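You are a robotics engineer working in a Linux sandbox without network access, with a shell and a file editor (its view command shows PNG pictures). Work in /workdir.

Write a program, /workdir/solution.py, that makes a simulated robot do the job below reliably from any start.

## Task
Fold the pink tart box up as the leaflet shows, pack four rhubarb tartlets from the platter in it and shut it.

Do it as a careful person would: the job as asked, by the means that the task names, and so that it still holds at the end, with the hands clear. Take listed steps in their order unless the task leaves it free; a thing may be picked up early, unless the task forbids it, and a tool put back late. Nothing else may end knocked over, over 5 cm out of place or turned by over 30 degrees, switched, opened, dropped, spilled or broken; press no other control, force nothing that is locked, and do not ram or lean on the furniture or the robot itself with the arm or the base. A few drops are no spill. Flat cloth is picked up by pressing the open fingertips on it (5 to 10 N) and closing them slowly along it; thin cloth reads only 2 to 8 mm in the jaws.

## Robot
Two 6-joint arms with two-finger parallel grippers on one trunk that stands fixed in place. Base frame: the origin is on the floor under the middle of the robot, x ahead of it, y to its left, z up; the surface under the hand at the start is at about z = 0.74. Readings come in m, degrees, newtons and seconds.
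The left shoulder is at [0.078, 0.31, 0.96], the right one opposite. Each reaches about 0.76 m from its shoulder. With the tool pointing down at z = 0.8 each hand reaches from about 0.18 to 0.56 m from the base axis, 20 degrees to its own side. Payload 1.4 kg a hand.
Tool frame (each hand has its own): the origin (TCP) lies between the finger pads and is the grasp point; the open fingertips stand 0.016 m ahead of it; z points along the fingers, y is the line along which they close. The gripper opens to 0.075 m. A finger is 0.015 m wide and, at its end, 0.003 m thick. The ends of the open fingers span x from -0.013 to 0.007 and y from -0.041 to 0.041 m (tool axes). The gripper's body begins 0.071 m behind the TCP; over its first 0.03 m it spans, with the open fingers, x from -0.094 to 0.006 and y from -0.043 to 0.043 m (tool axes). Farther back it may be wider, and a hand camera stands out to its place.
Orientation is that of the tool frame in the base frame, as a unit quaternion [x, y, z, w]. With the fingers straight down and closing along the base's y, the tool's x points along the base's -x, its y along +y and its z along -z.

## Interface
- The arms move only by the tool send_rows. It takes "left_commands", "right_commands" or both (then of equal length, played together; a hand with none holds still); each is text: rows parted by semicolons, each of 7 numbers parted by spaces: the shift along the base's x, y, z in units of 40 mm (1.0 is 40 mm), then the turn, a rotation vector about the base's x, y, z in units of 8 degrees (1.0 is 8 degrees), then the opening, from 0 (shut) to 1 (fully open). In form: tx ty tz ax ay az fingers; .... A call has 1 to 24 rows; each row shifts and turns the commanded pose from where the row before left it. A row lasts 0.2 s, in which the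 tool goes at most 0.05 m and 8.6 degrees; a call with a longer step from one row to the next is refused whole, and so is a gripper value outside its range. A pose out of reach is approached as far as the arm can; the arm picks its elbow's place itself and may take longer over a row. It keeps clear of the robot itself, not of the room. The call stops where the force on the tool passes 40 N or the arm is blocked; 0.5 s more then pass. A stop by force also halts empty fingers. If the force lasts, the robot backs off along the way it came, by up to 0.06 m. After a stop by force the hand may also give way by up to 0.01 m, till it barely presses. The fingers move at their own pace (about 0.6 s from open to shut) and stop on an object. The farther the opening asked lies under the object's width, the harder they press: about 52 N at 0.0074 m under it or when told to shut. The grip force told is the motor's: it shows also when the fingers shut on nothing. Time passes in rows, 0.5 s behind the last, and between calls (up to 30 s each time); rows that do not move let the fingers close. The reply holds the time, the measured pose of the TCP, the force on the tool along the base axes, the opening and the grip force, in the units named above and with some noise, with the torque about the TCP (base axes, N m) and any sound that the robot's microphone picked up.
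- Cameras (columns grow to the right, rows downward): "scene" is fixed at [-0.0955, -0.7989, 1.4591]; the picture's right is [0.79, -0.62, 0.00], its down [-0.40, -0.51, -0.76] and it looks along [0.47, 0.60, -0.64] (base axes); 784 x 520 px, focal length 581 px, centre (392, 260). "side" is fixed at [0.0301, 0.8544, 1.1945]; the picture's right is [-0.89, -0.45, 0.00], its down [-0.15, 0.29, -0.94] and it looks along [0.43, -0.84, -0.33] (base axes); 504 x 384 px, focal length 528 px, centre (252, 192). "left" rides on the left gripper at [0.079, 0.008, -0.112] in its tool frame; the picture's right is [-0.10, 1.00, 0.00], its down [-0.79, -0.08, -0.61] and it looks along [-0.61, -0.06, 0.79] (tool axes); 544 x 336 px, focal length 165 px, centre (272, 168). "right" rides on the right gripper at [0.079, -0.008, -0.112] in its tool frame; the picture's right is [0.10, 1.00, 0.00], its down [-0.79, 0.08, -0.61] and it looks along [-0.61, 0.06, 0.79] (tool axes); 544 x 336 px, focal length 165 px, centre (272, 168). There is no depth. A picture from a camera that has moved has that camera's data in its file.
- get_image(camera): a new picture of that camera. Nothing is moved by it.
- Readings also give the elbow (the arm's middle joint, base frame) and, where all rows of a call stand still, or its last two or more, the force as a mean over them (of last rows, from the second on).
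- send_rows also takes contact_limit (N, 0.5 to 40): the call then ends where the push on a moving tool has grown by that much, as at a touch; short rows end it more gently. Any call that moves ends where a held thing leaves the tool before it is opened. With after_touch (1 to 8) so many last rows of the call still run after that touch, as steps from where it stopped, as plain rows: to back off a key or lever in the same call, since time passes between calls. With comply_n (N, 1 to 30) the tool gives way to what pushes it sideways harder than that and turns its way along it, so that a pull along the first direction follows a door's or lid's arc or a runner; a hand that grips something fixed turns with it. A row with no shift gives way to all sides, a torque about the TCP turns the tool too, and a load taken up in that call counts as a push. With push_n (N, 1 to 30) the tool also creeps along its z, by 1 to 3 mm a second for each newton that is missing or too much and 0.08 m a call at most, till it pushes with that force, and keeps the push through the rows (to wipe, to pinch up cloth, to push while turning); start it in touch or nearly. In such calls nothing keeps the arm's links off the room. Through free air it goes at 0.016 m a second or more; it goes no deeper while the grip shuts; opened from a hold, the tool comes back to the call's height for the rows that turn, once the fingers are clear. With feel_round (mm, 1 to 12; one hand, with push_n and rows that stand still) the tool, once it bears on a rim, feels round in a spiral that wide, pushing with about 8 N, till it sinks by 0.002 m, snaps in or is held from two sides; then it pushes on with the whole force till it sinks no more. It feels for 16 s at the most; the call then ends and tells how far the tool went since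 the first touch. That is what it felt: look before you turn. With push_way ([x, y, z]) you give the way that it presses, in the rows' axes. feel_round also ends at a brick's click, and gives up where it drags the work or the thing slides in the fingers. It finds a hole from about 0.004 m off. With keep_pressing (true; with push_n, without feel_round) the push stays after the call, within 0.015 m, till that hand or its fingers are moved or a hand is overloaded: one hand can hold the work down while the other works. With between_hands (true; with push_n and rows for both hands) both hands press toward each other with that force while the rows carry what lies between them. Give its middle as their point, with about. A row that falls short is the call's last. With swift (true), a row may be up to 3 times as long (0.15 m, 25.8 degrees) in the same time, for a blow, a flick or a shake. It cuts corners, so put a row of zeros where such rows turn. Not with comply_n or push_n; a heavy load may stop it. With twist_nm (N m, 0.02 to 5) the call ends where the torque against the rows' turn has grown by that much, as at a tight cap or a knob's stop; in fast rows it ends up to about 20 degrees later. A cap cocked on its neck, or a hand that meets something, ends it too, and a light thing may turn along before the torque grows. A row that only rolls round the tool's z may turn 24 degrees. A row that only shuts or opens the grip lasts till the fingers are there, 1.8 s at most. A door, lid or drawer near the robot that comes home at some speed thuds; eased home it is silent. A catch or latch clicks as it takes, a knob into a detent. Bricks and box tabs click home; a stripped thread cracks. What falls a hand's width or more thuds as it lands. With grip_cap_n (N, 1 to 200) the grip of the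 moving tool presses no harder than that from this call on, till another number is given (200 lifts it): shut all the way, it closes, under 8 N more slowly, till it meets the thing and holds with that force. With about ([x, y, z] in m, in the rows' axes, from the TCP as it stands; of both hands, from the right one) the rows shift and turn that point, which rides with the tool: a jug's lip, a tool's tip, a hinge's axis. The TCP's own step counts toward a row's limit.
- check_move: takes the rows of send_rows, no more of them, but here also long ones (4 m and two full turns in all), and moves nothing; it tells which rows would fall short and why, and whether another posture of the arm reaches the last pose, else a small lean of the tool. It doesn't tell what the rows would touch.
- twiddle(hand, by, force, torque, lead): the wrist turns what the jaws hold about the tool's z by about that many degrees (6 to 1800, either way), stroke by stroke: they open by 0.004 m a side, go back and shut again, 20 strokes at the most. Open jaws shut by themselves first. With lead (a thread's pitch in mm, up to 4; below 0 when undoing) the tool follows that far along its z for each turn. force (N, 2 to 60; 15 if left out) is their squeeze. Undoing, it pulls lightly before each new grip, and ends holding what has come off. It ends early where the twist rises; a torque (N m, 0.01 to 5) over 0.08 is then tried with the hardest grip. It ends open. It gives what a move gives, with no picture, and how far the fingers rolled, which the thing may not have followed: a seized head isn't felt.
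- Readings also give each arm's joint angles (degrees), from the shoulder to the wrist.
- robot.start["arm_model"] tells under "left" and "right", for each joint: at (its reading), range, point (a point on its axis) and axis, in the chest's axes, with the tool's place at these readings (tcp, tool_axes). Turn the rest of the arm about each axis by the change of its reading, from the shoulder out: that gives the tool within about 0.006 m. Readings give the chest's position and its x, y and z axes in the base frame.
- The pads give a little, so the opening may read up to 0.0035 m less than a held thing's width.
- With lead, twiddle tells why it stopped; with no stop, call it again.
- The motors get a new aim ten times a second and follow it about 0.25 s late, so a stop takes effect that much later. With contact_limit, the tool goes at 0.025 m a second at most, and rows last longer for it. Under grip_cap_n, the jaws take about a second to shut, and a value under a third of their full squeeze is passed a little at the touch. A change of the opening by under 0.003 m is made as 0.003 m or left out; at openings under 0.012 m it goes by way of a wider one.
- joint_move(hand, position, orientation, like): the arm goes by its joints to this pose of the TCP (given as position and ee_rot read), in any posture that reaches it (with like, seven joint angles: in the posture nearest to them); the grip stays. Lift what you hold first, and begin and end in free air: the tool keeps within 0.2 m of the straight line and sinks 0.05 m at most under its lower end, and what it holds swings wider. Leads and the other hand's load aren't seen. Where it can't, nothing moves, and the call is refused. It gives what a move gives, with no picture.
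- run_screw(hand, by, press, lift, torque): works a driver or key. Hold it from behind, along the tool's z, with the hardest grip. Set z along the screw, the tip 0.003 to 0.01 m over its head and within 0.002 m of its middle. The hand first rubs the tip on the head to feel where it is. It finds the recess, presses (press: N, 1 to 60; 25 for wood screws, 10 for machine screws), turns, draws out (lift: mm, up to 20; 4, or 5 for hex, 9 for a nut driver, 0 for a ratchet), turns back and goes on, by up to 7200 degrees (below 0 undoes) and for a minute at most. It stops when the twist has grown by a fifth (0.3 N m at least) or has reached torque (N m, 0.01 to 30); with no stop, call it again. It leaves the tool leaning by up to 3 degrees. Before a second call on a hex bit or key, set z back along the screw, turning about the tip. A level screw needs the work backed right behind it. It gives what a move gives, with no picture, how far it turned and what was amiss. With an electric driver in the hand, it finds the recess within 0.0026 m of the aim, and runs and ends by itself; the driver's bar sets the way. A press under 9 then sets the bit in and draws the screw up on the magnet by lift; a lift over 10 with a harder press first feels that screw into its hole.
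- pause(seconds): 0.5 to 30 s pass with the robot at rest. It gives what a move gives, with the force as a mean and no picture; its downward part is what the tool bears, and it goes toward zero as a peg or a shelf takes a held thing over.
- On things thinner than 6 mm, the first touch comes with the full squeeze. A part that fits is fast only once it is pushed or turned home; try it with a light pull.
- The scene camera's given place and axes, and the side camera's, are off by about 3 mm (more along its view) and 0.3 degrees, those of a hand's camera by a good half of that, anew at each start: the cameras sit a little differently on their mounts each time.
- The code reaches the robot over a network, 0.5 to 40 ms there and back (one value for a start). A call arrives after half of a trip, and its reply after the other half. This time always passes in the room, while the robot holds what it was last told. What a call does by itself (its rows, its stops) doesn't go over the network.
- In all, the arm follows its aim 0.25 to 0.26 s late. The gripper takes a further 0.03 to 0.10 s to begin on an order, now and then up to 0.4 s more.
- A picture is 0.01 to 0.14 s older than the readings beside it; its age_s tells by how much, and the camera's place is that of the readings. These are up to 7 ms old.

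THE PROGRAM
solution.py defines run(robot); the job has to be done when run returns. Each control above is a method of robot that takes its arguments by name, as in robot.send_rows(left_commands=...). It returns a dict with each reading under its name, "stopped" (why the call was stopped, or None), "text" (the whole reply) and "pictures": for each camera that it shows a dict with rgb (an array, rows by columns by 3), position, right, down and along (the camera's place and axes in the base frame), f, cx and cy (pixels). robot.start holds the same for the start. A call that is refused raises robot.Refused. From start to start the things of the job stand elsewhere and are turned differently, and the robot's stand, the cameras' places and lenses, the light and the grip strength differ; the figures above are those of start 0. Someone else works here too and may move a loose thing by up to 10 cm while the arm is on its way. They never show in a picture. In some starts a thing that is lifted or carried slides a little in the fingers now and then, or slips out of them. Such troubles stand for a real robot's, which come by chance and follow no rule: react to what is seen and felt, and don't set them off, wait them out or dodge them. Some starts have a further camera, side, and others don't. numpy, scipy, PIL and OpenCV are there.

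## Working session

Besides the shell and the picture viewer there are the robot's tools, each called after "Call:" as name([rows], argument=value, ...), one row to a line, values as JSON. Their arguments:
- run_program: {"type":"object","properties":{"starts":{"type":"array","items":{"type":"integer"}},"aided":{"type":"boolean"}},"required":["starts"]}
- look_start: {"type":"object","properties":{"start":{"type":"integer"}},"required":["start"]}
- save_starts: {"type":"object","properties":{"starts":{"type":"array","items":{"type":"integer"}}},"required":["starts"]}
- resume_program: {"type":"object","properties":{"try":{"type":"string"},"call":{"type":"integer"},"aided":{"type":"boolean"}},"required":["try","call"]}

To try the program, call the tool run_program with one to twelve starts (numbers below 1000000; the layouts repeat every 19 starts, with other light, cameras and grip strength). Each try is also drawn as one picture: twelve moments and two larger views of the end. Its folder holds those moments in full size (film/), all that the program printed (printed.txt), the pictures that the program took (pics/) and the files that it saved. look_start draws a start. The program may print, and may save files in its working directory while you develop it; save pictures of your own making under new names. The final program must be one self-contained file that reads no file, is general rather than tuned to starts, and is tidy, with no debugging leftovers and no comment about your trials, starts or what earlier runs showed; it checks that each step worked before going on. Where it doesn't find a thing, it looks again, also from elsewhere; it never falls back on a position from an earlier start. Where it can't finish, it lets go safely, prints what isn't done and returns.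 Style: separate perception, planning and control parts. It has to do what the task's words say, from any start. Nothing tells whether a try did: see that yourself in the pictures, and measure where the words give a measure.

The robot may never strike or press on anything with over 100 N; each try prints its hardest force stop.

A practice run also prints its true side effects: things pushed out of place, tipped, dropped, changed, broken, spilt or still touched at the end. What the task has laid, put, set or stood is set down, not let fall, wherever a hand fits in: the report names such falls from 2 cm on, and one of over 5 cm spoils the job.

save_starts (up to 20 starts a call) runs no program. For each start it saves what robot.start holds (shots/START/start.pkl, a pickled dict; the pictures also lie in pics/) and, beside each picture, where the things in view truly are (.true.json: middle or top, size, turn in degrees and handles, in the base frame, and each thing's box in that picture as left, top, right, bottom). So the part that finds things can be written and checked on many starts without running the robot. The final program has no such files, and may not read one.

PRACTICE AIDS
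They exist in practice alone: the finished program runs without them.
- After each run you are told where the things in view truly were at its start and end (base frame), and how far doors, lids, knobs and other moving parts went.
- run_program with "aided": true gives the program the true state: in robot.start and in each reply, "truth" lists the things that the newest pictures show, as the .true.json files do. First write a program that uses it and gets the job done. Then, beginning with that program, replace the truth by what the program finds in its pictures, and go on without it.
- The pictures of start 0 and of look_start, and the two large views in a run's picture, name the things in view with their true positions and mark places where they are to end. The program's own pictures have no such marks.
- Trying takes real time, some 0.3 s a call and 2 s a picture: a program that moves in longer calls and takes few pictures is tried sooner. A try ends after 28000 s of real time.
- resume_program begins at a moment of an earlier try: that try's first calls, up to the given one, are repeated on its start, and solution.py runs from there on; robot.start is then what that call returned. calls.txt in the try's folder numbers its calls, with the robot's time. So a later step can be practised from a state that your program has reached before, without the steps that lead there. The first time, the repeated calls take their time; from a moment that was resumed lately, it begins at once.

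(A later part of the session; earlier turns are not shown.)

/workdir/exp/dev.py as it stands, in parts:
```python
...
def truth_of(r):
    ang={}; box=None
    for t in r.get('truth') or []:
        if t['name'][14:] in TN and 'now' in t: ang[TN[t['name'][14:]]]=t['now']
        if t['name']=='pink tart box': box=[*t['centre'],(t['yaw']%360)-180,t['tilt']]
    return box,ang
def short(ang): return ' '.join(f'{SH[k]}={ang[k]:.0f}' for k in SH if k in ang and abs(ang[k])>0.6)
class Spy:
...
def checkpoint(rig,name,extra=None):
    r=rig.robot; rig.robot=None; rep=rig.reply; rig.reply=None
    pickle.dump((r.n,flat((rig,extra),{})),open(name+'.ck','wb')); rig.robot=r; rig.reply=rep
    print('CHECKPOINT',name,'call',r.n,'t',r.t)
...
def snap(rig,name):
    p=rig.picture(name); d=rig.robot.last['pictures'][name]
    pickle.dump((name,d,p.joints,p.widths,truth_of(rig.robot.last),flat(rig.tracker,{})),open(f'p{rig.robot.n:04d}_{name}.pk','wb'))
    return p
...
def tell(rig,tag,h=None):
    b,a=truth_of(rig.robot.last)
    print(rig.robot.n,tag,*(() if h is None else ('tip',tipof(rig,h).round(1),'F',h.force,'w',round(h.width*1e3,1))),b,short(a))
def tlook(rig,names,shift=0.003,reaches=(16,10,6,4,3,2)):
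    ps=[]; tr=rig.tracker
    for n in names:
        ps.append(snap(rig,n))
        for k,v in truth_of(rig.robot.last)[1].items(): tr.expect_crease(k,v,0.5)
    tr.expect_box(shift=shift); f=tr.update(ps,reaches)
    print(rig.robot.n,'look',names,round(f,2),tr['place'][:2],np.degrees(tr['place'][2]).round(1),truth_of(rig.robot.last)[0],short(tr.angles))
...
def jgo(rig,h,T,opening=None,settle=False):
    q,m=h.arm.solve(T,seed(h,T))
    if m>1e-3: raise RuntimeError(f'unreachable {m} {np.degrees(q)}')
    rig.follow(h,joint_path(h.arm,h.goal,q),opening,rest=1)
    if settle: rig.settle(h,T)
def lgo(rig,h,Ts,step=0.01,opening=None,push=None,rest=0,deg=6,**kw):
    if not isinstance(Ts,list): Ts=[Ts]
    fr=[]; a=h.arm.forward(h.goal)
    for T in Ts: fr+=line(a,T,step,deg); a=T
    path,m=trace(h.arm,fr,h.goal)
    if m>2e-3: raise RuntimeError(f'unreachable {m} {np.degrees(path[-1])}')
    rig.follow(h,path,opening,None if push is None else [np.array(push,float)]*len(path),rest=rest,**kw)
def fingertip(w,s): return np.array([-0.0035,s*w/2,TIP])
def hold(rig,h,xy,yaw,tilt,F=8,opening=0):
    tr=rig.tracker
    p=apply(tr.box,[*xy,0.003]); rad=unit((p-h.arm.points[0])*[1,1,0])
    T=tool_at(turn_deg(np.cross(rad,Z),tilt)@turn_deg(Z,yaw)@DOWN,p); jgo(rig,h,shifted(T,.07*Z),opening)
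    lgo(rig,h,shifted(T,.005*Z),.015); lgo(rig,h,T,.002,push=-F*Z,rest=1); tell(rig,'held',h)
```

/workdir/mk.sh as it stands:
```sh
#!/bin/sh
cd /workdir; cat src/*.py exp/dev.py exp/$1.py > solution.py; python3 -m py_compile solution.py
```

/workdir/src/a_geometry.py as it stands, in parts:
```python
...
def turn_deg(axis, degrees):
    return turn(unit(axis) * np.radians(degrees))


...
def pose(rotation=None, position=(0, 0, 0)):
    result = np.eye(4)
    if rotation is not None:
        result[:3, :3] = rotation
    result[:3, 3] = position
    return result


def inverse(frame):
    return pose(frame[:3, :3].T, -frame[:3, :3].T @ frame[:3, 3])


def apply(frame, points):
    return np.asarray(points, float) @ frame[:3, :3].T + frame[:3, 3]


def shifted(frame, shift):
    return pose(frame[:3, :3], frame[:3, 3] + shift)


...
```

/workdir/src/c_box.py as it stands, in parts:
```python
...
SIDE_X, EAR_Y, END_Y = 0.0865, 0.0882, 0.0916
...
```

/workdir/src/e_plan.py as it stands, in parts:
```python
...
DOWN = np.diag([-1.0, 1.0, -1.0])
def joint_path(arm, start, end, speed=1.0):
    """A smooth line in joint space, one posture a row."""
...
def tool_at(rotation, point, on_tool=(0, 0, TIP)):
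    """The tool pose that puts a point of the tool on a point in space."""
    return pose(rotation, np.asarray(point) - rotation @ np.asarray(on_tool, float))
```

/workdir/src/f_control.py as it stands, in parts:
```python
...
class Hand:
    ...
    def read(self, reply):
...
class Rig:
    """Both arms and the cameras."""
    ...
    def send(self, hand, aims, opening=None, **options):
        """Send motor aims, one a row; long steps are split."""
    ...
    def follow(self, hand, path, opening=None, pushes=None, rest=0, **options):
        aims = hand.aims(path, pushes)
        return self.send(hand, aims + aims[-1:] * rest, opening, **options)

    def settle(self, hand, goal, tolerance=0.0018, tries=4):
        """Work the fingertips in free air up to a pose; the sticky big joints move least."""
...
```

```bash
cd /workdir && cat exp/dev.py exp/e4.py vp.py lib.py
```

```text
import pickle, time, os
np.set_printoptions(precision=4,suppress=True,linewidth=200)
TN={'right side':'near','left side':'far','front wall':'front','wall top':'top','inner wall':'inner','back wall':'back','lid':'lid','lid flap':'flap',
    'right front ear':'near front ear','right back ear':'near back ear','left front ear':'far front ear','left back ear':'far back ear','right lid wing':'near wing','left lid wing':'far wing'}
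SH={'near':'N','far':'F','front':'fr','top':'top','inner':'in','back':'bk','lid':'lid','flap':'flap','near front ear':'NF','near back ear':'NB','far front ear':'FF','far back ear':'FB','near wing':'NW','far wing':'FW'}
def truth_of(r):
    ang={}; box=None
    for t in r.get('truth') or []:
        if t['name'][14:] in TN and 'now' in t: ang[TN[t['name'][14:]]]=t['now']
        if t['name']=='pink tart box': box=[*t['centre'],(t['yaw']%360)-180,t['tilt']]
    return box,ang
def short(ang): return ' '.join(f'{SH[k]}={ang[k]:.0f}' for k in SH if k in ang and abs(ang[k])>0.6)
class Spy:
    def __init__(s,robot,n=0): s._r=robot; s.start=robot.start; s.Refused=robot.Refused; s.n=n; s.last=robot.start; s.t=0
    def __getattr__(s,k):
        f=getattr(s._r,k)
        def g(**kw):
            s.n+=1; r=f(**kw); s.last=r; s.t=r.get('time_s',s.t)
            for kk,v in r.items():
                if not kk.startswith(('left_','right_','chest','left joints','right joints')) and kk not in('text','time_s','truth','pictures','taken') and v: print('   !',s.n,kk,v)
            return r
        return g
def checkpoint(rig,name,extra=None):
    r=rig.robot; rig.robot=None; rep=rig.reply; rig.reply=None
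    pickle.dump((r.n,flat((rig,extra),{})),open(name+'.ck','wb')); rig.robot=r; rig.reply=rep
    print('CHECKPOINT',name,'call',r.n,'t',r.t)
def flat(o,seen):
    if isinstance(o,dict): return {k:flat(v,seen) for k,v in o.items()}
    if type(o) in (list,tuple): return type(o)(flat(v,seen) for v in o)
    if hasattr(o,'__dict__') and type(o).__name__ in globals():
        if id(o) in seen: return {'__ref':id(o)}
        seen[id(o)]=1
        return {'__cls':type(o).__name__,'__id':id(o),'d':flat(o.__dict__,seen)}
    return o
def unflat(o,seen):
    if isinstance(o,dict):
        if '__ref' in o: return seen[o['__ref']]
        if '__cls' in o:
            x=object.__new__(globals()[o['__cls']]); seen[o['__id']]=x; x.__dict__.update(unflat(o['d'],seen)); return x
        return {k:unflat(v,seen) for k,v in o.items()}
    if type(o) in (list,tuple): return type(o)(unflat(v,seen) for v in o)
    return o
def restore(robot,path):
    n,f=pickle.load(open(path,'rb')); rig,extra=unflat(f,{})
    if robot: rig.robot=Spy(robot,n); rig.reply=robot.start
    return rig,extra
def snap(rig,name):
    p=rig.picture(name); d=rig.robot.last['pictures'][name]
    pickle.dump((name,d,p.joints,p.widths,truth_of(rig.robot.last),flat(rig.tracker,{})),open(f'p{rig.robot.n:04d}_{name}.pk','wb'))
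    return p
def tipof(rig,h): return apply(inverse(rig.tracker.box)@h.pose,[0,0,TIP])*1e3
def tell(rig,tag,h=None):
    b,a=truth_of(rig.robot.last)
    print(rig.robot.n,tag,*(() if h is None else ('tip',tipof(rig,h).round(1),'F',h.force,'w',round(h.width*1e3,1))),b,short(a))
def tlook(rig,names,shift=0.003,reaches=(16,10,6,4,3,2)):
    ps=[]; tr=rig.tracker
    for n in names:
        ps.append(snap(rig,n))
        for k,v in truth_of(rig.robot.last)[1].items(): tr.expect_crease(k,v,0.5)
    tr.expect_box(shift=shift); f=tr.update(ps,reaches)
    print(rig.robot.n,'look',names,round(f,2),tr['place'][:2],np.degrees(tr['place'][2]).round(1),truth_of(rig.robot.last)[0],short(tr.angles))
def seed(h,T):
    d=T[:3,3]-h.arm.points[0]
    return np.r_[np.arctan2(d[1],d[0])*h.arm.axes[0][2],np.radians([35,90,40,90,0])]
def jgo(rig,h,T,opening=None,settle=False):
    q,m=h.arm.solve(T,seed(h,T))
    if m>1e-3: raise RuntimeError(f'unreachable {m} {np.degrees(q)}')
    rig.follow(h,joint_path(h.arm,h.goal,q),opening,rest=1)
    if settle: rig.settle(h,T)
def lgo(rig,h,Ts,step=0.01,opening=None,push=None,rest=0,deg=6,**kw):
    if not isinstance(Ts,list): Ts=[Ts]
    fr=[]; a=h.arm.forward(h.goal)
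    for T in Ts: fr+=line(a,T,step,deg); a=T
    path,m=trace(h.arm,fr,h.goal)
    if m>2e-3: raise RuntimeError(f'unreachable {m} {np.degrees(path[-1])}')
    rig.follow(h,path,opening,None if push is None else [np.array(push,float)]*len(path),rest=rest,**kw)
def fingertip(w,s): return np.array([-0.0035,s*w/2,TIP])
def hold(rig,h,xy,yaw,tilt,F=8,opening=0):
    tr=rig.tracker
    p=apply(tr.box,[*xy,0.003]); rad=unit((p-h.arm.points[0])*[1,1,0])
    T=tool_at(turn_deg(np.cross(rad,Z),tilt)@turn_deg(Z,yaw)@DOWN,p); jgo(rig,h,shifted(T,.07*Z),opening)
    lgo(rig,h,shifted(T,.005*Z),.015); lgo(rig,h,T,.002,push=-F*Z,rest=1); tell(rig,'held',h)
def run(robot):
    rig=Rig(Spy(robot)); tr=rig.tracker; L,R=rig.hands['left'],rig.hands['right']
    tr.state,tr.covariance=pickle.load(open('/workdir/cal16.pkl','rb'))
    for h in (L,R): h.goal=h.q
    hold(rig,L,(0.03,0.07),-70,30,10,0.05)
    B=tr.box; w=0.04
    Rm=turn_deg(Y,-15)@turn_deg(Z,90)@DOWN   # tool x=-Y, tool y=-X
    at=lambda x,z,y=-0.04: B@tool_at(Rm,[x,y,z],fingertip(w,1))
    jgo(rig,R,at(-0.147,0.03),w); lgo(rig,R,at(-0.147,0.008)); rig.settle(R,at(-0.147,0.008)); tlook(rig,['right']); B=tr.box; R.goal=R.q
    tell(rig,'above',R)
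    checkpoint(rig,'above')
    lgo(rig,R,at(-0.147,-0.001),.002,push=-2*Z); tell(rig,'down',R)
    lgo(rig,R,at(-0.137,-0.001),.002,push=-1*Z); tell(rig,'in',R)
    lgo(rig,R,at(-0.135,-0.001),.002,push=B[:3,:3]@[4,0,0]); tell(rig,'in',R); snap(rig,'right')
    for a in (5,10,20,30,45,60):
        c,s=np.cos(np.radians(a)),np.sin(np.radians(a))
        lgo(rig,R,at(-SIDE_X-0.049*c,0.049*s-0.001),.002,push=B[:3,:3]@[3,0,0]); tell(rig,f'lift{a}',R)
        if a in(20,60): snap(rig,'right'); tell(rig,'pic')
    snap(rig,'left'); snap(rig,'side')
    checkpoint(rig,'lifted')
import sys,glob,re
from PIL import Image
d=sorted(glob.glob(f'/workdir/runs/{int(sys.argv[1].split("_")[0]):03d}_start'+(sys.argv[1].split("_")[1] if '_' in sys.argv[1] else '*')))[0]
fs=sorted(glob.glob(d+'/p0*.pk'))
if len(sys.argv)>2:
    want=set()
    for a in sys.argv[2:]:
        a=a.split('-'); want|=set(range(int(a[0]),int(a[-1])+1))
    fs=[f for f in fs if int(re.search(r'p(\d+)_',f.split('/')[-1]).group(1)) in want]
import pickle,numpy as np,cv2
ims=[]
for f in fs:
    name,dd=pickle.load(open(f,'rb'))[:2]; im=dd['rgb']
    if name in('left','right'): im=im[::-1,::-1]
    im=(255*(im/255)**0.75).astype('u1')
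    sc=min(600/im.shape[1],380/im.shape[0]); im=cv2.resize(im,None,fx=sc,fy=sc,interpolation=cv2.INTER_CUBIC)
    cv2.putText(im,f.split('/')[-1][1:-3],(5,18),0,.6,(255,255,0),2); ims.append(im)
cols=3 if len(ims)!=4 else 2; cols=min(cols,len(ims)); W=np.zeros((380*((len(ims)+cols-1)//cols),600*cols,3),'u1')
for k,i in enumerate(ims): W[k//cols*380:k//cols*380+i.shape[0],k%cols*600:k%cols*600+i.shape[1]]=i
Image.fromarray(W).save('/workdir/v/a.png')
import glob,pickle,sys,json
from PIL import Image
for _f in sorted(glob.glob('/workdir/src/*.py')): exec(compile(open(_f).read(),_f,'exec'))
np.set_printoptions(precision=4,suppress=True,linewidth=190)
def sheet(ims,cols,path='/workdir/v/a.png'):
    h=max(i.shape[0] for i in ims); w=max(i.shape[1] for i in ims)
    W=np.zeros((h*((len(ims)+cols-1)//cols),w*cols,3),np.uint8)
    for k,i in enumerate(ims):
        if i.ndim==2: i=np.dstack([i]*3)
        W[k//cols*h:k//cols*h+i.shape[0],k%cols*w:k%cols*w+i.shape[1]]=np.clip(i,0,255)
    Image.fromarray(W).save(path)
def fitcam(p,cam,angles={},reaches=(24,16,10,6,4,3,2,2)):
    c0=cam.copy()
    for reach in reaches:
        e=Edges(p,cam,angles)
        if len(e.pixels)<5: return cam,None,None,None
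        r,ok=e.match(reach); J=e.slopes()[0]
        d=np.zeros(6)
        for it in range(4):
            w=ok/(1+((r-J@d)/(reach/(2 if it==0 else 5)))**2)
            Hh=(J.T*w)@J+np.diag([1/.02**2]*3+[1/.1**2]*3)*reach
            d=np.linalg.solve(Hh,(J.T*w)@r)
        cam=inverse(pose(turn(d[3:]),d[:3]))@cam
    return cam,e,(r-J@d,ok),Hh
def draw(p,cam,angles={},sc=2,col=(0,255,0)):
    im=cv2.resize(p.rgb,None,fx=sc,fy=sc,interpolation=cv2.INTER_CUBIC)
    e=Edges(p,cam,angles)
    for px,o in zip(e.pixels,e.outline): cv2.circle(im,tuple(np.round((px+.5)*sc-.5).astype(int)),1,col if o else (0,0,255),-1)
    return im
def boxpose(x,y,a): return pose(turn(Z*a),[x,y,TABLE+CARD/2])
exec(open('/workdir/exp/dev.py').read())
def loadpic(f):
    name,d,j,w,truth,tr=pickle.load(open(f,'rb')); p=Picture(d); p.name=name; p.joints=j; p.widths=w; p.truth=truth
    return p,unflat(tr,{})
def toolpose(tr,p,side):
    q,d=p.joints[side]; return tr.tool(side,q,d)[0]
```

View /workdir/start0/pics/000_scene.png

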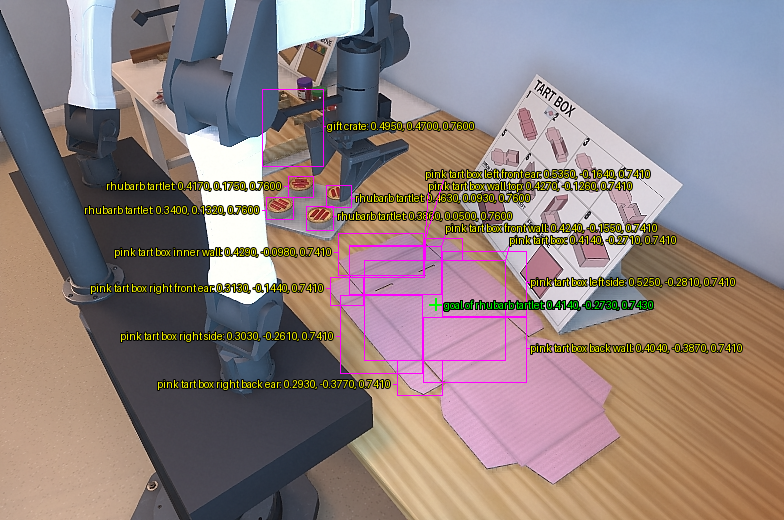

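```bash
cd /workdir && ls runs runs/006_start16 shots/16 shots/16/pics; cat shots/16/pics/*scene*.true.json | head -c 3500
```

```text
runs:
002_start0
003_start11
003_start13
003_start16
004_start16
005_start16
006_start16

runs/006_start16:
above.ck
calls.txt
film
film.png
lifted.ck
p0011_right.pk
p0015_right.pk
p0019_right.pk
p0023_right.pk
p0024_left.pk
p0025_side.pk
pics
printed.txt
solution.py

shots/16:
pics
start.pkl

shots/16/pics:
000_left.json
000_left.png
000_left.true.json
000_right.json
000_right.png
000_right.true.json
000_scene.json
000_scene.png
000_scene.true.json
000_side.json
000_side.png
000_side.true.json
{"time_s": 0.0, "things": [{"name": "pink tart box", "centre": [0.365, -0.046, 0.741], "size": [0.173, 0.183, 0.003], "yaw": -169.0, "tilt": 0, "foot_top_z": [0.74, 0.743], "box": [322, 209, 472, 328]}, {"name": "rhubarb tartlet", "centre": [0.386, 0.232, 0.76], "size": [0.055, 0.055, 0.024], "yaw": -79.0, "tilt": 0, "foot_top_z": [0.748, 0.771], "box": [343, 134, 371, 159]}, {"name": "pink tart box inside", "top": [0.365, -0.047, 0.743], "size": [0.146, 0.146], "yaw": -169.0}, {"name": "rhubarb tartlet", "centre": [0.37, 0.319, 0.76], "size": [0.055, 0.055, 0.024], "yaw": -42.0, "tilt": 0, "foot_top_z": [0.748, 0.771], "box": [338, 110, 349, 122]}, {"name": "rhubarb tartlet", "centre": [0.294, 0.215, 0.76], "size": [0.055, 0.055, 0.024], "yaw": -5.0, "tilt": 0, "foot_top_z": [0.748, 0.771], "box": [295, 149, 325, 176]}, {"name": "rhubarb tartlet", "centre": [0.278, 0.302, 0.76], "size": [0.055, 0.055, 0.024], "yaw": 32.0, "tilt": 0, "foot_top_z": [0.748, 0.771], "box": [279, 121, 305, 148]}, {"name": "pink tart box right front ear", "centre": [0.233, 0.049, 0.741], "handles": [[0.233, 0.072, 0.741]], "moves": "turns", "axis": [0.98, 0.18, 0.0], "pivot":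 [0.238, 0.02, 0.741], "now": -0.0, "shut_open": [90.0, 0.0], "box": [287, 226, 321, 259]}, {"name": "pink tart box front wall", "centre": [0.343, 0.069, 0.741], "moves": "turns", "axis": [0.98, 0.18, 0.0], "pivot": [0.348, 0.044, 0.741], "now": -0.0, "shut_open": [90.0, 0.0], "box": [309, 191, 412, 247]}, {"name": "pink tart box wall top", "centre": [0.338, 0.097, 0.741], "moves": "turns", "axis": [0.98, 0.18, 0.0], "pivot": [0.339, 0.093, 0.741], "now": -0.0, "shut_open": [90.0, 0.0], "box": [309, 190, 396, 227]}, {"name": "pink tart box inner wall", "centre": [0.333, 0.124, 0.741], "handles": [[0.33, 0.141, 0.741]], "moves": "turns", "axis": [0.98, 0.18, 0.0], "pivot": [0.337, 0.1, 0.741], "now": 0.0, "shut_open": [90.0, 0.0], "box": [299, 174, 394, 224]}, {"name": "pink tart box right side", "centre": [0.255, -0.066, 0.741], "moves": "turns", "axis": [-0.18, 0.98, 0.0], "pivot": [0.28, -0.062, 0.741], "now": 0.0, "shut_open": [90.0, 0.0], "box": [296, 248, 375, 342]}, {"name": "platter", "centre": [0.332, 0.267, 0.744], "size": [0.17, 0.18, 0.008], "yaw": 101.0, "tilt": 0, "foot_top_z": [0.74, 0.748], "box": [274, 109, 385, 190]}, {"name": "pink tart box left front ear", "centre": [0.453, 0.09, 0.741], "handles": [[0.439, 0.111, 0.741]], "moves": "turns", "axis": [0.98, 0.18, 0.0], "pivot": [0.459, 0.062, 0.741], "now": -0.0, "shut_open": [90.0, 0.0], "box": [397, 182, 436, 210]}, {"name": "pink tart box left side", "centre": [0.474, -0.025, 0.741], "moves": "turns", "axis": [0.18, -0.98, 0.0], "pivot": [0.45, -0.03, 0.741], "now": 0.0, "shut_open": [90.0, 0.0], "box": [413, 200, 496, 281]}, {"name": "pink tart box right back ear", "centre": [0.276, -0.18, 0.741], "handles": [[0.284, -0.201, 0.741]], "moves": "turns", "axis": [-0.98, -0.18, 0.0], "pivot": [0.27, -0.153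, 0.741], "now": 0.0, "shut_open": [90.0, 0.0], "box": [347, 328, 393, 368]}, {"name": "pink tart box back wall", "centre": [0.386, -0.161, 0.741], "moves": "turns", "axis": [-0.98, -0.18, 0.0], "pivot": [0.381, -0.136, 0.741], "now": -0.0, "shut_open": [90.0, 0.0], "box": [376, 282, 490, 354]}]}
```

```bash
cd /workdir && python3 - <<'E'
import re
s=open('exp/dev.py').read()
s=s.replace("    rig.follow(h,joint_path(h.arm,h.goal,q),opening,rest=1)\n","    if not rig.follow(h,joint_path(h.arm,h.goal,q),opening,rest=1): print('JGO FAILED')\n")
open('exp/dev.py','w').write(s)
E
cat > exp/e5.py <<'E'
def run(robot):
    rig=Rig(Spy(robot)); tr=rig.tracker; L,R=rig.hands['left'],rig.hands['right']
    tr.state,tr.covariance=pickle.load(open('/workdir/cal16.pkl','rb'))
    for h in (L,R): h.goal=h.q
    jgo(rig,R,pose(DOWN,[0.4,-0.25,0.88]))
    hold(rig,L,(-0.03,0.06),-60,30,10,0.0)
    B=tr.box; w=0.04
    Rm=turn_deg(Y,12)@turn_deg(Z,90)@DOWN   # tool x=-Y, tool y=-X
    at=lambda x,z,y=-0.05: B@tool_at(Rm,[x,y,z],fingertip(w,-1))
    jgo(rig,R,at(0.145,0.06),w); lgo(rig,R,at(0.145,0.010)); rig.settle(R,at(0.145,0.010)); tlook(rig,['right']); B=tr.box; R.goal=R.q
    tell(rig,'above',R)
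    checkpoint(rig,'above')
    lgo(rig,R,at(0.145,0.000),.002,push=-1*Z); tell(rig,'down',R)
    lgo(rig,R,at(0.137,0.000),.002,push=-1*Z); tell(rig,'in',R)
    lgo(rig,R,at(0.135,0.000),.002,push=B[:3,:3]@[-4,0,0]); tell(rig,'in',R); snap(rig,'right')
    for a in (5,10,20,30,45,60):
        c,s=np.cos(np.radians(a)),np.sin(np.radians(a))
        lgo(rig,R,at(SIDE_X+0.049*c,0.049*s-0.000),.002,push=B[:3,:3]@[-3,0,0]); tell(rig,f'lift{a}',R)
        if a in(20,60): snap(rig,'right'); tell(rig,'pic')
    snap(rig,'left'); snap(rig,'side')
    checkpoint(rig,'lifted')
E
./mk.sh e5
```

```text
(no output)
```

Call:
run_program(starts=[16], aided=true)

```text
start 16: the program crashed; ended at 9 s after 4 calls; force stops 0; side effects: pie box is still touched; picture: runs/007_start16/film.png
truly, at the start (base frame, m): pink tart box middle [0.365, -0.046, 0.741], turned -169.0 degrees; rhubarb tartlet middle [0.386, 0.232, 0.76], turned -79.0 degrees; pink tart box inside top [0.365, -0.047, 0.743], turned -169.0 degrees; rhubarb tartlet middle [0.37, 0.319, 0.76], turned -42.0 degrees; rhubarb tartlet middle [0.294, 0.215, 0.76], turned -5.0 degrees; rhubarb tartlet middle [0.278, 0.302, 0.76], turned 32.0 degrees; pink tart box right front ear middle [0.233, 0.049, 0.741], turned to -0.0 degrees (shut 90.0, open 0.0); pink tart box front wall middle [0.343, 0.069, 0.741], turned to -0.0 degrees (shut 90.0, open 0.0); pink tart box wall top middle [0.338, 0.097, 0.741], turned to -0.0 degrees (shut 90.0, open 0.0); pink tart box inner wall middle [0.333, 0.124, 0.741], turned to 0.0 degrees (shut 90.0, open 0.0); pink tart box right side middle [0.255, -0.066, 0.741], turned to 0.0 degrees (shut 90.0, open 0.0); platter middle [0.332, 0.267, 0.744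], turned 101.0 degrees; pink tart box left front ear middle [0.453, 0.09, 0.741], turned to -0.0 degrees (shut 90.0, open 0.0); pink tart box left side middle [0.474, -0.025, 0.741], turned to 0.0 degrees (shut 90.0, open 0.0); pink tart box right back ear middle [0.276, -0.18, 0.741], turned to 0.0 degrees (shut 90.0, open 0.0); pink tart box back wall middle [0.386, -0.161, 0.741], turned to -0.0 degrees (shut 90.0, open 0.0)
truly, at the end (base frame, m): pink tart box middle [0.365, -0.046, 0.741], turned -169.0 degrees; rhubarb tartlet middle [0.386, 0.232, 0.76], turned -79.0 degrees; pink tart box inside top [0.365, -0.047, 0.743], turned -169.0 degrees; rhubarb tartlet middle [0.37, 0.319, 0.76], turned -42.0 degrees; rhubarb tartlet middle [0.294, 0.215, 0.76], turned -5.0 degrees; rhubarb tartlet middle [0.278, 0.302, 0.76], turned 32.0 degrees; pink tart box front wall middle [0.343, 0.069, 0.742], turned to 0.0 degrees (shut 90.0, open 0.0); pink tart box wall top middle [0.338, 0.097, 0.742], turned to -0.0 degrees (shut 90.0, open 0.0); pink tart box right front ear middle [0.234, 0.049, 0.742], turned to 0.0 degrees (shut 90.0, open 0.0); pink tart box right side middle [0.255, -0.066, 0.741], turned to 0.0 degrees (shut 90.0, open 0.0); pink tart box inner wall middle [0.333, 0.124, 0.742], turned to -0.0 degrees (shut 90.0, open 0.0); pink tart box lid middle [0.407, -0.27, 0.742], turned to -0.0 degrees (shut 90.0, open 0.0); pink tart box left front ear middle [0.453, 0.09, 0.742], turned to 0.0 degrees (shut 90.0, open 0.0); pink tart box back wall middle [0.386, -0.161, 0.742], turned to 0.0 degrees (shut 90.0, open 0.0); pink tart box left side middle [0.474, -0.025, 0.742], turned to 0.0 degrees (shut 90.0, open 0.0); pink tart box right lid wing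 middle [0.307, -0.292, 0.742], turned to 0.0 degrees (shut 90.0, open 0.0)
truly, parts that move: pink tart box right front ear turns from 90 (shut) to 0 (open) degrees: -0 at the start, -0 to -0 on the way, 0 at the end; pink tart box front wall turns from 90 (shut) to 0 (open) degrees: -0 at the start, -0 to -0 on the way, 0 at the end; pink tart box wall top turns from 90 (shut) to 0 (open) degrees: -0 at the start, -0 to -0 on the way, -0 at the end; pink tart box inner wall turns from 90 (shut) to 0 (open) degrees: 0 at the start, 0 to 0 on the way, -0 at the end; pink tart box right side turns from 90 (shut) to 0 (open) degrees: 0 at the start, 0 to 0 on the way, 0 at the end; pink tart box left front ear turns from 90 (shut) to 0 (open) degrees: -0 at the start, -0 to -0 on the way, 0 at the end; pink tart box left side turns from 90 (shut) to 0 (open) degrees: 0 at the start, 0 to 0 on the way, 0 at the end; pink tart box right back ear turns from 90 (shut) to 0 (open) degrees: 0 at the start, 0 to 0 on the way, 0 at the end
4 held tip [-37.9  64.6   1.5] F [-0.9  1.1 16.4] w 0.0 [0.365, -0.046, 0.741, 11.0, 0] 
Traceback (most recent call last):
  File "solution.py", line 820, in run
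    jgo(rig,R,at(0.145,0.06),w); lgo(rig,R,at(0.145,0.010)); rig.settle(R,at(0.145,0.010)); tlook(rig,['right']); B=tr.box; R.goal=R.q
    ~~~^^^^^^^^^^^^^^^^^^^^^^^^
  File "solution.py", line 795, in jgo
    if m>1e-3: raise RuntimeError(f'unreachable {m} {np.degrees(q)}')
               ^^^^^^^^^^^^^^^^^^^^^^^^^^^^^^^^^^^^^^^^^^^^^^^^^^^^^^
RuntimeError: unreachable 0.029976541293202225 [ 29.9004  82.0891   9.478   88.      86.0691 -71.338 ]
```

```bash
cd /workdir && python3 - <<'E'
s=open('exp/dev.py').read()
s=s.replace("lgo(rig,h,shifted(T,.005*Z),.015); lgo(rig,h,T,.002,push=-F*Z,rest=1)","lgo(rig,h,shifted(T,.007*Z),.015); rig.settle(h,shifted(T,.007*Z)); lgo(rig,h,shifted(T,-.001*Z),.003); lgo(rig,h,T,.002,push=-F*Z,rest=1)")
open('exp/dev.py','w').write(s)
E
cat > exp/e5.py <<'E'
def run(robot):
    rig=Rig(Spy(robot)); tr=rig.tracker; L,R=rig.hands['left'],rig.hands['right']
    tr.state,tr.covariance=pickle.load(open('/workdir/cal16.pkl','rb'))
    for h in (L,R): h.goal=h.q
    jgo(rig,R,pose(DOWN,[0.35,-0.25,0.88]))
    hold(rig,L,(0.04,0.06),-60,30,8,0.0)
    B=tr.box; w=0.045
    Rm=turn_deg(Y,-7)@turn_deg(X,15)@turn_deg(Z,90)@DOWN   # tool x=-Y, tool y=-X
    at=lambda x,z,y=-0.06: B@tool_at(Rm,[x,y,z],fingertip(w,1))
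    jgo(rig,R,at(-0.144,0.06),w); lgo(rig,R,at(-0.144,0.010)); rig.settle(R,at(-0.144,0.010)); tlook(rig,['right']); B=tr.box; R.goal=R.q
    tell(rig,'above',R)
    checkpoint(rig,'above')
    lgo(rig,R,at(-0.144,0.001),.002); tell(rig,'down',R)
    lgo(rig,R,at(-0.144,0.000),.002,push=-1*Z); tell(rig,'down',R)
    lgo(rig,R,at(-0.137,0.000),.002,push=-1*Z); tell(rig,'in',R)
    lgo(rig,R,at(-0.135,0.000),.002,push=B[:3,:3]@[4,0,0]); tell(rig,'in',R); snap(rig,'right')
    for a in (5,10,20,30,45,60):
        c,s=np.cos(np.radians(a)),np.sin(np.radians(a))
        lgo(rig,R,at(-SIDE_X-0.049*c,0.049*s-0.000),.002,push=B[:3,:3]@[3,0,0]); tell(rig,f'lift{a}',R)
        if a in(20,60): snap(rig,'right'); tell(rig,'pic')
    snap(rig,'left'); snap(rig,'side')
    checkpoint(rig,'lifted')
E
./mk.sh e5
```

```text
(no output)
```

Call:
run_program(starts=[16], aided=true)

```text
start 16: the program ran to its end; ended at 34 s after 27 calls; force stops 0; side effects: pie box is still touched; picture: runs/008_start16/film.png
truly, at the start (base frame, m): pink tart box middle [0.365, -0.046, 0.741], turned -169.0 degrees; rhubarb tartlet middle [0.386, 0.232, 0.76], turned -79.0 degrees; pink tart box inside top [0.365, -0.047, 0.743], turned -169.0 degrees; rhubarb tartlet middle [0.37, 0.319, 0.76], turned -42.0 degrees; rhubarb tartlet middle [0.294, 0.215, 0.76], turned -5.0 degrees; rhubarb tartlet middle [0.278, 0.302, 0.76], turned 32.0 degrees; pink tart box right front ear middle [0.233, 0.049, 0.741], turned to -0.0 degrees (shut 90.0, open 0.0); pink tart box front wall middle [0.343, 0.069, 0.741], turned to -0.0 degrees (shut 90.0, open 0.0); pink tart box wall top middle [0.338, 0.097, 0.741], turned to -0.0 degrees (shut 90.0, open 0.0); pink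 tart box inner wall middle [0.333, 0.124, 0.741], turned to 0.0 degrees (shut 90.0, open 0.0); pink tart box right side middle [0.255, -0.066, 0.741], turned to 0.0 degrees (shut 90.0, open 0.0); platter middle [0.332, 0.267, 0.744], turned 101.0 degrees; pink tart box left front ear middle [0.453, 0.09, 0.741], turned to -0.0 degrees (shut 90.0, open 0.0); pink tart box left side middle [0.474, -0.025, 0.741], turned to 0.0 degrees (shut 90.0, open 0.0); pink tart box right back ear middle [0.276, -0.18, 0.741], turned to 0.0 degrees (shut 90.0, open 0.0); pink tart box back wall middle [0.386, -0.161, 0.741], turned to -0.0 degrees (shut 90.0, open 0.0)
truly, at the end (base frame, m): pink tart box middle [0.365, -0.045, 0.741], turned -168.0 degrees; rhubarb tartlet middle [0.386, 0.232, 0.76], turned -79.0 degrees; pink tart box inside top [0.366, -0.047, 0.743], turned -168.0 degrees; rhubarb tartlet middle [0.37, 0.319, 0.76], turned -42.0 degrees; rhubarb tartlet middle [0.294, 0.215, 0.76], turned -5.0 degrees; rhubarb tartlet middle [0.278, 0.302, 0.76], turned 32.0 degrees; pink tart box front wall middle [0.342, 0.069, 0.742], turned to 0.0 degrees (shut 90.0, open 0.0); pink tart box wall top middle [0.336, 0.097, 0.742], turned to -0.0 degrees (shut 90.0, open 0.0); pink tart box left front ear middle [0.451, 0.092, 0.742], turned to 0.0 degrees (shut 90.0, open 0.0); pink tart box right back ear middle [0.279, -0.181, 0.742], turned to -0.0 degrees (shut 90.0, open 0.0); pink tart box right side middle [0.256, -0.068, 0.742], turned to 0.1 degrees (shut 90.0, open 0.0); pink tart box left side middle [0.475, -0.023, 0.742], turned to 0.0 degrees (shut 90.0, open 0.0); pink tart box inner wall middle [0.331, 0.124, 0.742], turned to -0.0 degrees (shut 90.0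, open 0.0); pink tart box back wall middle [0.389, -0.16, 0.741], turned to -0.0 degrees (shut 90.0, open 0.0); pink tart box right front ear middle [0.233, 0.048, 0.742], turned to 0.0 degrees (shut 90.0, open 0.0); pink tart box right lid wing middle [0.312, -0.292, 0.742], turned to 0.0 degrees (shut 90.0, open 0.0)
truly, parts that move: pink tart box right front ear turns from 90 (shut) to 0 (open) degrees: -0 at the start, -0 to -0 on the way, 0 at the end; pink tart box front wall turns from 90 (shut) to 0 (open) degrees: -0 at the start, -0 to -0 on the way, 0 at the end; pink tart box wall top turns from 90 (shut) to 0 (open) degrees: -0 at the start, -0 to -0 on the way, -0 at the end; pink tart box inner wall turns from 90 (shut) to 0 (open) degrees: 0 at the start, 0 to 0 on the way, -0 at the end; pink tart box right side turns from 90 (shut) to 0 (open) degrees: 0 at the start, 0 to 0.1 on the way, 0.1 at the end; pink tart box left front ear turns from 90 (shut) to 0 (open) degrees: -0 at the start, -0 to -0 on the way, 0 at the end; pink tart box left side turns from 90 (shut) to 0 (open) degrees: 0 at the start, 0 to 0 on the way, 0 at the end; pink tart box right back ear turns from 90 (shut) to 0 (open) degrees: 0 at the start, 0 to 0 on the way, -0 at the end
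8 held tip [38.  59.2  4. ] F [ 2.7 -1.6  3.2] w 0.0 [0.365, -0.046, 0.741, 11.0, 0] 
12 look ['right'] 0.65 [ 0.3622 -0.0475] 10.3 [0.364, -0.046, 0.741, 11.0, 0] 
12 above tip [-119.8  -60.1   13.1] F [ 0.7 -1.4  0.1] w 44.9 [0.364, -0.046, 0.741, 11.0, 0] 
CHECKPOINT above call 12 t 19.4
13 down tip [-122.9  -63.3    4.6] F [-1.6  1.   7. ] w 44.9 [0.364, -0.045, 0.741, 11.0, 0] 
14 down tip [-123.   -63.5    4.4] F [-2.7 -0.3 11.3] w 44.9 [0.364, -0.045, 0.741, 11.0, 0] 
15 in tip [-122.5  -62.9    3.4] F [-3.7 -2.   8.8] w 45.2 [0.364, -0.045, 0.741, 11.0, 0] 
16 in tip [-120.8  -62.2    3.4] F [-8.4 -2.8  9.3] w 45.5 [0.364, -0.045, 0.742, 11.0, 0] 
18 lift5 tip [-98.6 -55.2  12.4] F [ 0.1  0.4 -1.6] w 44.9 [0.366, -0.045, 0.741, 12.0, 0] 
19 lift10 tip [-95.1 -53.7  17.1] F [-1.2  0.1 -2.9] w 44.9 [0.366, -0.045, 0.741, 12.0, 0] 
20 lift20 tip [-86.3 -49.8  27.1] F [-0.2  0.1 -1.9] w 44.9 [0.365, -0.045, 0.741, 12.0, 0] 
21 pic [0.365, -0.045, 0.741, 12.0, 0] 
22 lift30 tip [-83.3 -51.4  34.3] F [ 0.2  0.4 -1.5] w 44.9 [0.365, -0.045, 0.741, 12.0, 0] 
23 lift45 tip [-74.6 -51.6  45.5] F [-0.8  1.1 -1.7] w 44.9 [0.365, -0.045, 0.741, 12.0, 0] 
24 lift60 tip [-65.9 -53.5  51.7] F [-2.2 -0.1  0.1] w 44.9 [0.365, -0.045, 0.741, 12.0, 0] 
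25 pic [0.365, -0.045, 0.741, 12.0, 0] 
CHECKPOINT lifted call 27 t 33.6
```

```bash
cd /workdir && python3 vp.py 8 12 17 21 27
```

```text
(no output)
```

View /workdir/v/a.png

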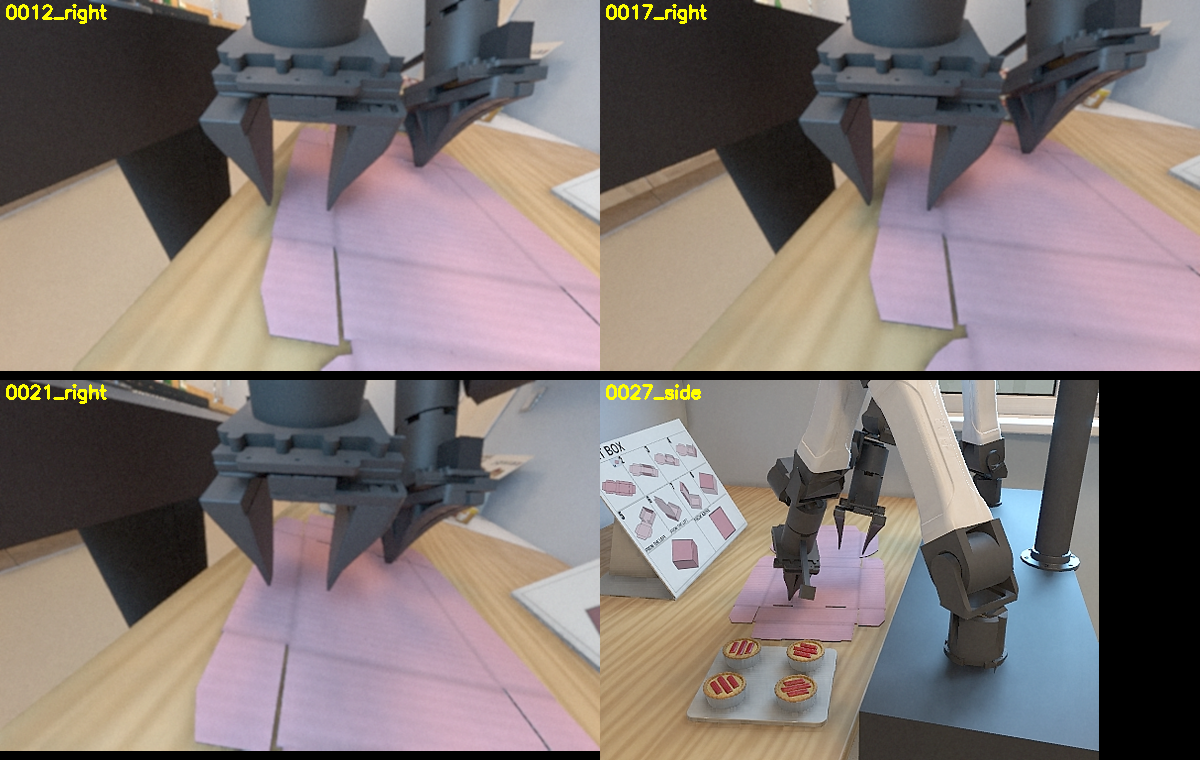

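```bash
cd /workdir && cat > exp/e6.py <<'E'
def run(robot):
    rig=Rig(Spy(robot)); tr=rig.tracker; L,R=rig.hands['left'],rig.hands['right']
    tr.state,tr.covariance=pickle.load(open('/workdir/cal16.pkl','rb'))
    for h in (L,R): h.goal=h.q
    B=tr.box; w=0.075
    def tips(tag):
        T=inverse(tr.box)@R.pose
        print(rig.robot.n,tag,'outer',(apply(T,fingertip(R.width,1))*1e3).round(1),'inner',(apply(T,fingertip(R.width,-1))*1e3).round(1),R.force,rig.reply['right_grasp_force'],truth_of(rig.robot.last)[0],short(truth_of(rig.robot.last)[1]))
    Rm=lambda a: turn_deg(Y,a)@turn_deg(Z,90)@DOWN   # tool x=-Y, tool y=-X
    at=lambda a,z,x=-0.069,w=w,y=-0.03: B@tool_at(Rm(a),[x,y,z],fingertip(w,-1))
    jgo(rig,R,at(-1.7,0.05),w); lgo(rig,R,at(-1.7,0.008)); rig.settle(R,at(-1.7,0.008)); tlook(rig,['right']); B=tr.box; R.goal=R.q
    lgo(rig,R,at(-1.7,0.006)); tips('above')
    lgo(rig,R,at(-1.7,0.001),.002); tips('down')
    lgo(rig,R,at(-1.7,0.001),.002,push=-7*Z); tips('press')
    checkpoint(rig,'pressed')
    rig.send(R,[R.aim]*3,0.054,grip_cap_n=4); tips('closed'); snap(rig,'right')
    w=R.width; x=apply(inverse(B)@R.pose,fingertip(w,-1))[0]
    for a in (3,10,20,30,40):
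        lgo(rig,R,at(a,0.001,x,w),push=-7*Z,deg=2); tips(f'tilt{a}')
    snap(rig,'right'); snap(rig,'side'); tips('pic')
    checkpoint(rig,'lifted')
    rig.send(R,[R.aim]*3,0.075); tips('opened'); snap(rig,'right'); tips('pic')
    robot.pause(seconds=3);  snap(rig,'right'); tips('later')
E
./mk.sh e6
```

```text
(no output)
```

Call:
run_program(starts=[16], aided=true)

```text
start 16: the program ran to its end; ended at 29 s after 21 calls; force stops 0; side effects: pie box is still touched; picture: runs/009_start16/film.png
truly, at the start (base frame, m): pink tart box middle [0.365, -0.046, 0.741], turned -169.0 degrees; rhubarb tartlet middle [0.386, 0.232, 0.76], turned -79.0 degrees; pink tart box inside top [0.365, -0.047, 0.743], turned -169.0 degrees; rhubarb tartlet middle [0.37, 0.319, 0.76], turned -42.0 degrees; rhubarb tartlet middle [0.294, 0.215, 0.76], turned -5.0 degrees; rhubarb tartlet middle [0.278, 0.302, 0.76], turned 32.0 degrees; pink tart box right front ear middle [0.233, 0.049, 0.741], turned to -0.0 degrees (shut 90.0, open 0.0); pink tart box front wall middle [0.343, 0.069, 0.741], turned to -0.0 degrees (shut 90.0, open 0.0); pink tart box wall top middle [0.338, 0.097, 0.741], turned to -0.0 degrees (shut 90.0, open 0.0); pink tart box inner wall middle [0.333, 0.124, 0.741], turned to 0.0 degrees (shut 90.0, open 0.0); pink tart box right side middle [0.255, -0.066, 0.741], turned to 0.0 degrees (shut 90.0, open 0.0); platter middle [0.332, 0.267, 0.744], turned 101.0 degrees; pink tart box left front ear middle [0.453, 0.09, 0.741], turned to -0.0 degrees (shut 90.0, open 0.0); pink tart box left side middle [0.474, -0.025, 0.741], turned to 0.0 degrees (shut 90.0, open 0.0); pink tart box right back ear middle [0.276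, -0.18, 0.741], turned to 0.0 degrees (shut 90.0, open 0.0); pink tart box back wall middle [0.386, -0.161, 0.741], turned to -0.0 degrees (shut 90.0, open 0.0)
truly, at the end (base frame, m): pink tart box middle [0.361, -0.046, 0.741], turned -169.0 degrees; rhubarb tartlet middle [0.386, 0.232, 0.76], turned -79.0 degrees; pink tart box inside top [0.361, -0.047, 0.743], turned -169.0 degrees; rhubarb tartlet middle [0.37, 0.319, 0.76], turned -42.0 degrees; rhubarb tartlet middle [0.294, 0.215, 0.76], turned -5.0 degrees; rhubarb tartlet middle [0.278, 0.302, 0.76], turned 32.0 degrees; pink tart box right side middle [0.251, -0.066, 0.742], turned to 0.0 degrees (shut 90.0, open 0.0); pink tart box right back ear middle [0.273, -0.181, 0.742], turned to 0.0 degrees (shut 90.0, open 0.0); pink tart box back wall middle [0.383, -0.16, 0.741], turned to 0.0 degrees (shut 90.0, open 0.0); pink tart box right front ear middle [0.23, 0.049, 0.742], turned to 0.0 degrees (shut 90.0, open 0.0); pink tart box front wall middle [0.339, 0.069, 0.742], turned to 0.0 degrees (shut 90.0, open 0.0); pink tart box wall top middle [0.334, 0.097, 0.742], turned to -0.0 degrees (shut 90.0, open 0.0); pink tart box right lid wing middle [0.305, -0.292, 0.742], turned to 0.0 degrees (shut 90.0, open 0.0); pink tart box left side middle [0.471, -0.025, 0.742], turned to -0.0 degrees (shut 90.0, open 0.0); pink tart box lid middle [0.404, -0.27, 0.742], turned to -0.0 degrees (shut 90.0, open 0.0); pink tart box left back ear middle [0.492, -0.139, 0.742], turned to 0.0 degrees (shut 90.0, open 0.0)
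truly, parts that move: pink tart box right front ear turns from 90 (shut) to 0 (open) degrees: -0 at the start, -0 to -0 on the way, 0 at the end; pink tart box front wall turns from 90 (shut) to 0 (open) degrees: -0 at the start, -0 to -0 on the way, 0 at the end; pink tart box wall top turns from 90 (shut) to 0 (open) degrees: -0 at the start, -0 to -0 on the way, -0 at the end; pink tart box inner wall turns from 90 (shut) to 0 (open) degrees: 0 at the start, 0 to 0 on the way, -0 at the end; pink tart box right side turns from 90 (shut) to 0 (open) degrees: 0 at the start, 0 to 5.6 on the way, 0 at the end; pink tart box left front ear turns from 90 (shut) to 0 (open) degrees: -0 at the start, -0 to -0 on the way, -0 at the end; pink tart box left side turns from 90 (shut) to 0 (open) degrees: 0 at the start, 0 to 0 on the way, -0 at the end; pink tart box right back ear turns from 90 (shut) to 0 (open) degrees: 0 at the start, 0 to 0 on the way, 0 at the end
5 look ['right'] 0.64 [ 0.3607 -0.0444] 10.4 [0.365, -0.046, 0.741, 11.0, 0] 
6 above outer [-148.7  -33.3    3.1] inner [-73.6 -33.6   4.3] [ 1.1  1.2 -0.4] 0.0 [0.365, -0.046, 0.741, 11.0, 0] 
7 down outer [-146.5  -30.3    1. ] inner [-71.5 -30.6   3. ] [-0.6 -0.6  4.6] 0.1 [0.365, -0.046, 0.741, 11.0, 0] 
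8 press outer [-147.   -30.2    0.5] inner [-72.2 -30.7   2.4] [-0.7 -0.4 13.3] 0.1 [0.365, -0.046, 0.741, 11.0, 0] 
CHECKPOINT pressed call 8 t 10.1
9 closed outer [-137.7  -29.9   -0. ] inner [-76.3 -30.4   2.3] [ 0.4 -1.  14. ] 6.7 [0.362, -0.046, 0.741, 11.0, 0] 
11 tilt3 outer [-136.9  -29.9    4.5] inner [-75.8 -30.2   2.3] [-2.6 -1.3  8.9] 6.3 [0.362, -0.046, 0.741, 11.0, 0] N=6
12 tilt10 outer [-130.1  -29.5   11.1] inner [-76.8 -29.5   2.6] [-1.4 -0.5  9.9] 0.0 [0.361, -0.046, 0.741, 11.0, 0] 
13 tilt20 outer [-127.5  -29.1   20. ] inner [-76.8 -29.2   2.7] [-2.1 -1.5  8.3] 0.1 [0.361, -0.046, 0.741, 11.0, 0] 
14 tilt30 outer [-123.2  -29.2   29.1] inner [-76.3 -29.2   3.1] [-1.1 -1.6  7.9] 0.1 [0.361, -0.046, 0.741, 11.0, 0] 
15 tilt40 outer [-117.5  -28.8   37. ] inner [-75.8 -28.8   3.3] [-2.4 -1.4  8. ] 0.0 [0.361, -0.046, 0.741, 11.0, 0] 
17 pic outer [-117.5  -28.8   37. ] inner [-75.8 -28.8   3.3] [-2.4 -1.4  8. ] 0.0 [0.361, -0.046, 0.741, 11.0, 0] 
CHECKPOINT lifted call 17 t 24.3
18 opened outer [-130.4  -27.7   50.9] inner [-74.4 -28.2   2.6] [-2.9 -1.6  8.9] 0.0 [0.361, -0.046, 0.741, 11.0, 0] 
19 pic outer [-130.4  -27.7   50.9] inner [-74.4 -28.2   2.6] [-2.9 -1.6  8.9] 0.0 [0.361, -0.046, 0.741, 11.0, 0] 
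20 later outer [-130.4  -27.7   50.9] inner [-74.4 -28.2   2.6] [-2.9 -1.6  8.9] 0.0 [0.361, -0.046, 0.741, 11.0, 0]
```

```bash
cd /workdir && cat > exp/e6.py <<'E'
def run(robot):
    rig=Rig(Spy(robot)); tr=rig.tracker; L,R=rig.hands['left'],rig.hands['right']
    tr.state,tr.covariance=pickle.load(open('/workdir/cal16.pkl','rb'))
    for h in (L,R): h.goal=h.q
    B=tr.box
    def tips(tag):
        T=inverse(tr.box)@R.pose; b,a=truth_of(rig.robot.last)
        print(rig.robot.n,tag,(apply(T,fingertip(R.width,1))*1e3).round(1)[::2],(apply(T,fingertip(R.width,-1))*1e3).round(1)[::2],R.force[::2],rig.reply['right_grasp_force'],b[0],b[4],a.get('near'))
        return a.get('near',0)
    Rm=lambda a: turn_deg(Y,a)@turn_deg(Z,90)@DOWN   # tool x=-Y, tool y=-X
    at=lambda a,z,x=-0.069,w=0.075,y=-0.03: B@tool_at(Rm(a),[x,y,z],fingertip(w,-1))
    jgo(rig,R,at(-1.7,0.05),0.075)
    for cap,F in ((10,14),(20,22)):
        lgo(rig,R,at(-1.7,0.008),opening=0.075); rig.settle(R,at(-1.7,0.008)); tlook(rig,['right']); B=tr.box; R.goal=R.q
        lgo(rig,R,at(-1.7,0.001),.002)
        lgo(rig,R,at(-1.7,0.001),.002,push=-F*Z); tips('press')
        rig.send(R,[R.aim]*3,0.050,grip_cap_n=cap); tips('closed')
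        w=R.width; x=apply(inverse(B)@R.pose,fingertip(w,-1))[0]
        for a in (0,2,4,6,8,10,13,16,20,25,30,35,40):
            lgo(rig,R,at(a,0.001,x,w),push=-F*Z,deg=1); n=tips(f'tilt{a}')
            if a>3 and n<a/2: break
        else:
            snap(rig,'right'); snap(rig,'side'); checkpoint(rig,'lifted')
            rig.send(R,[R.aim]*3,0.075); tips('opened'); snap(rig,'right'); robot.pause(seconds=3);  snap(rig,'right'); tips('later')
            break
E
./mk.sh e6
```

```text
(no output)
```

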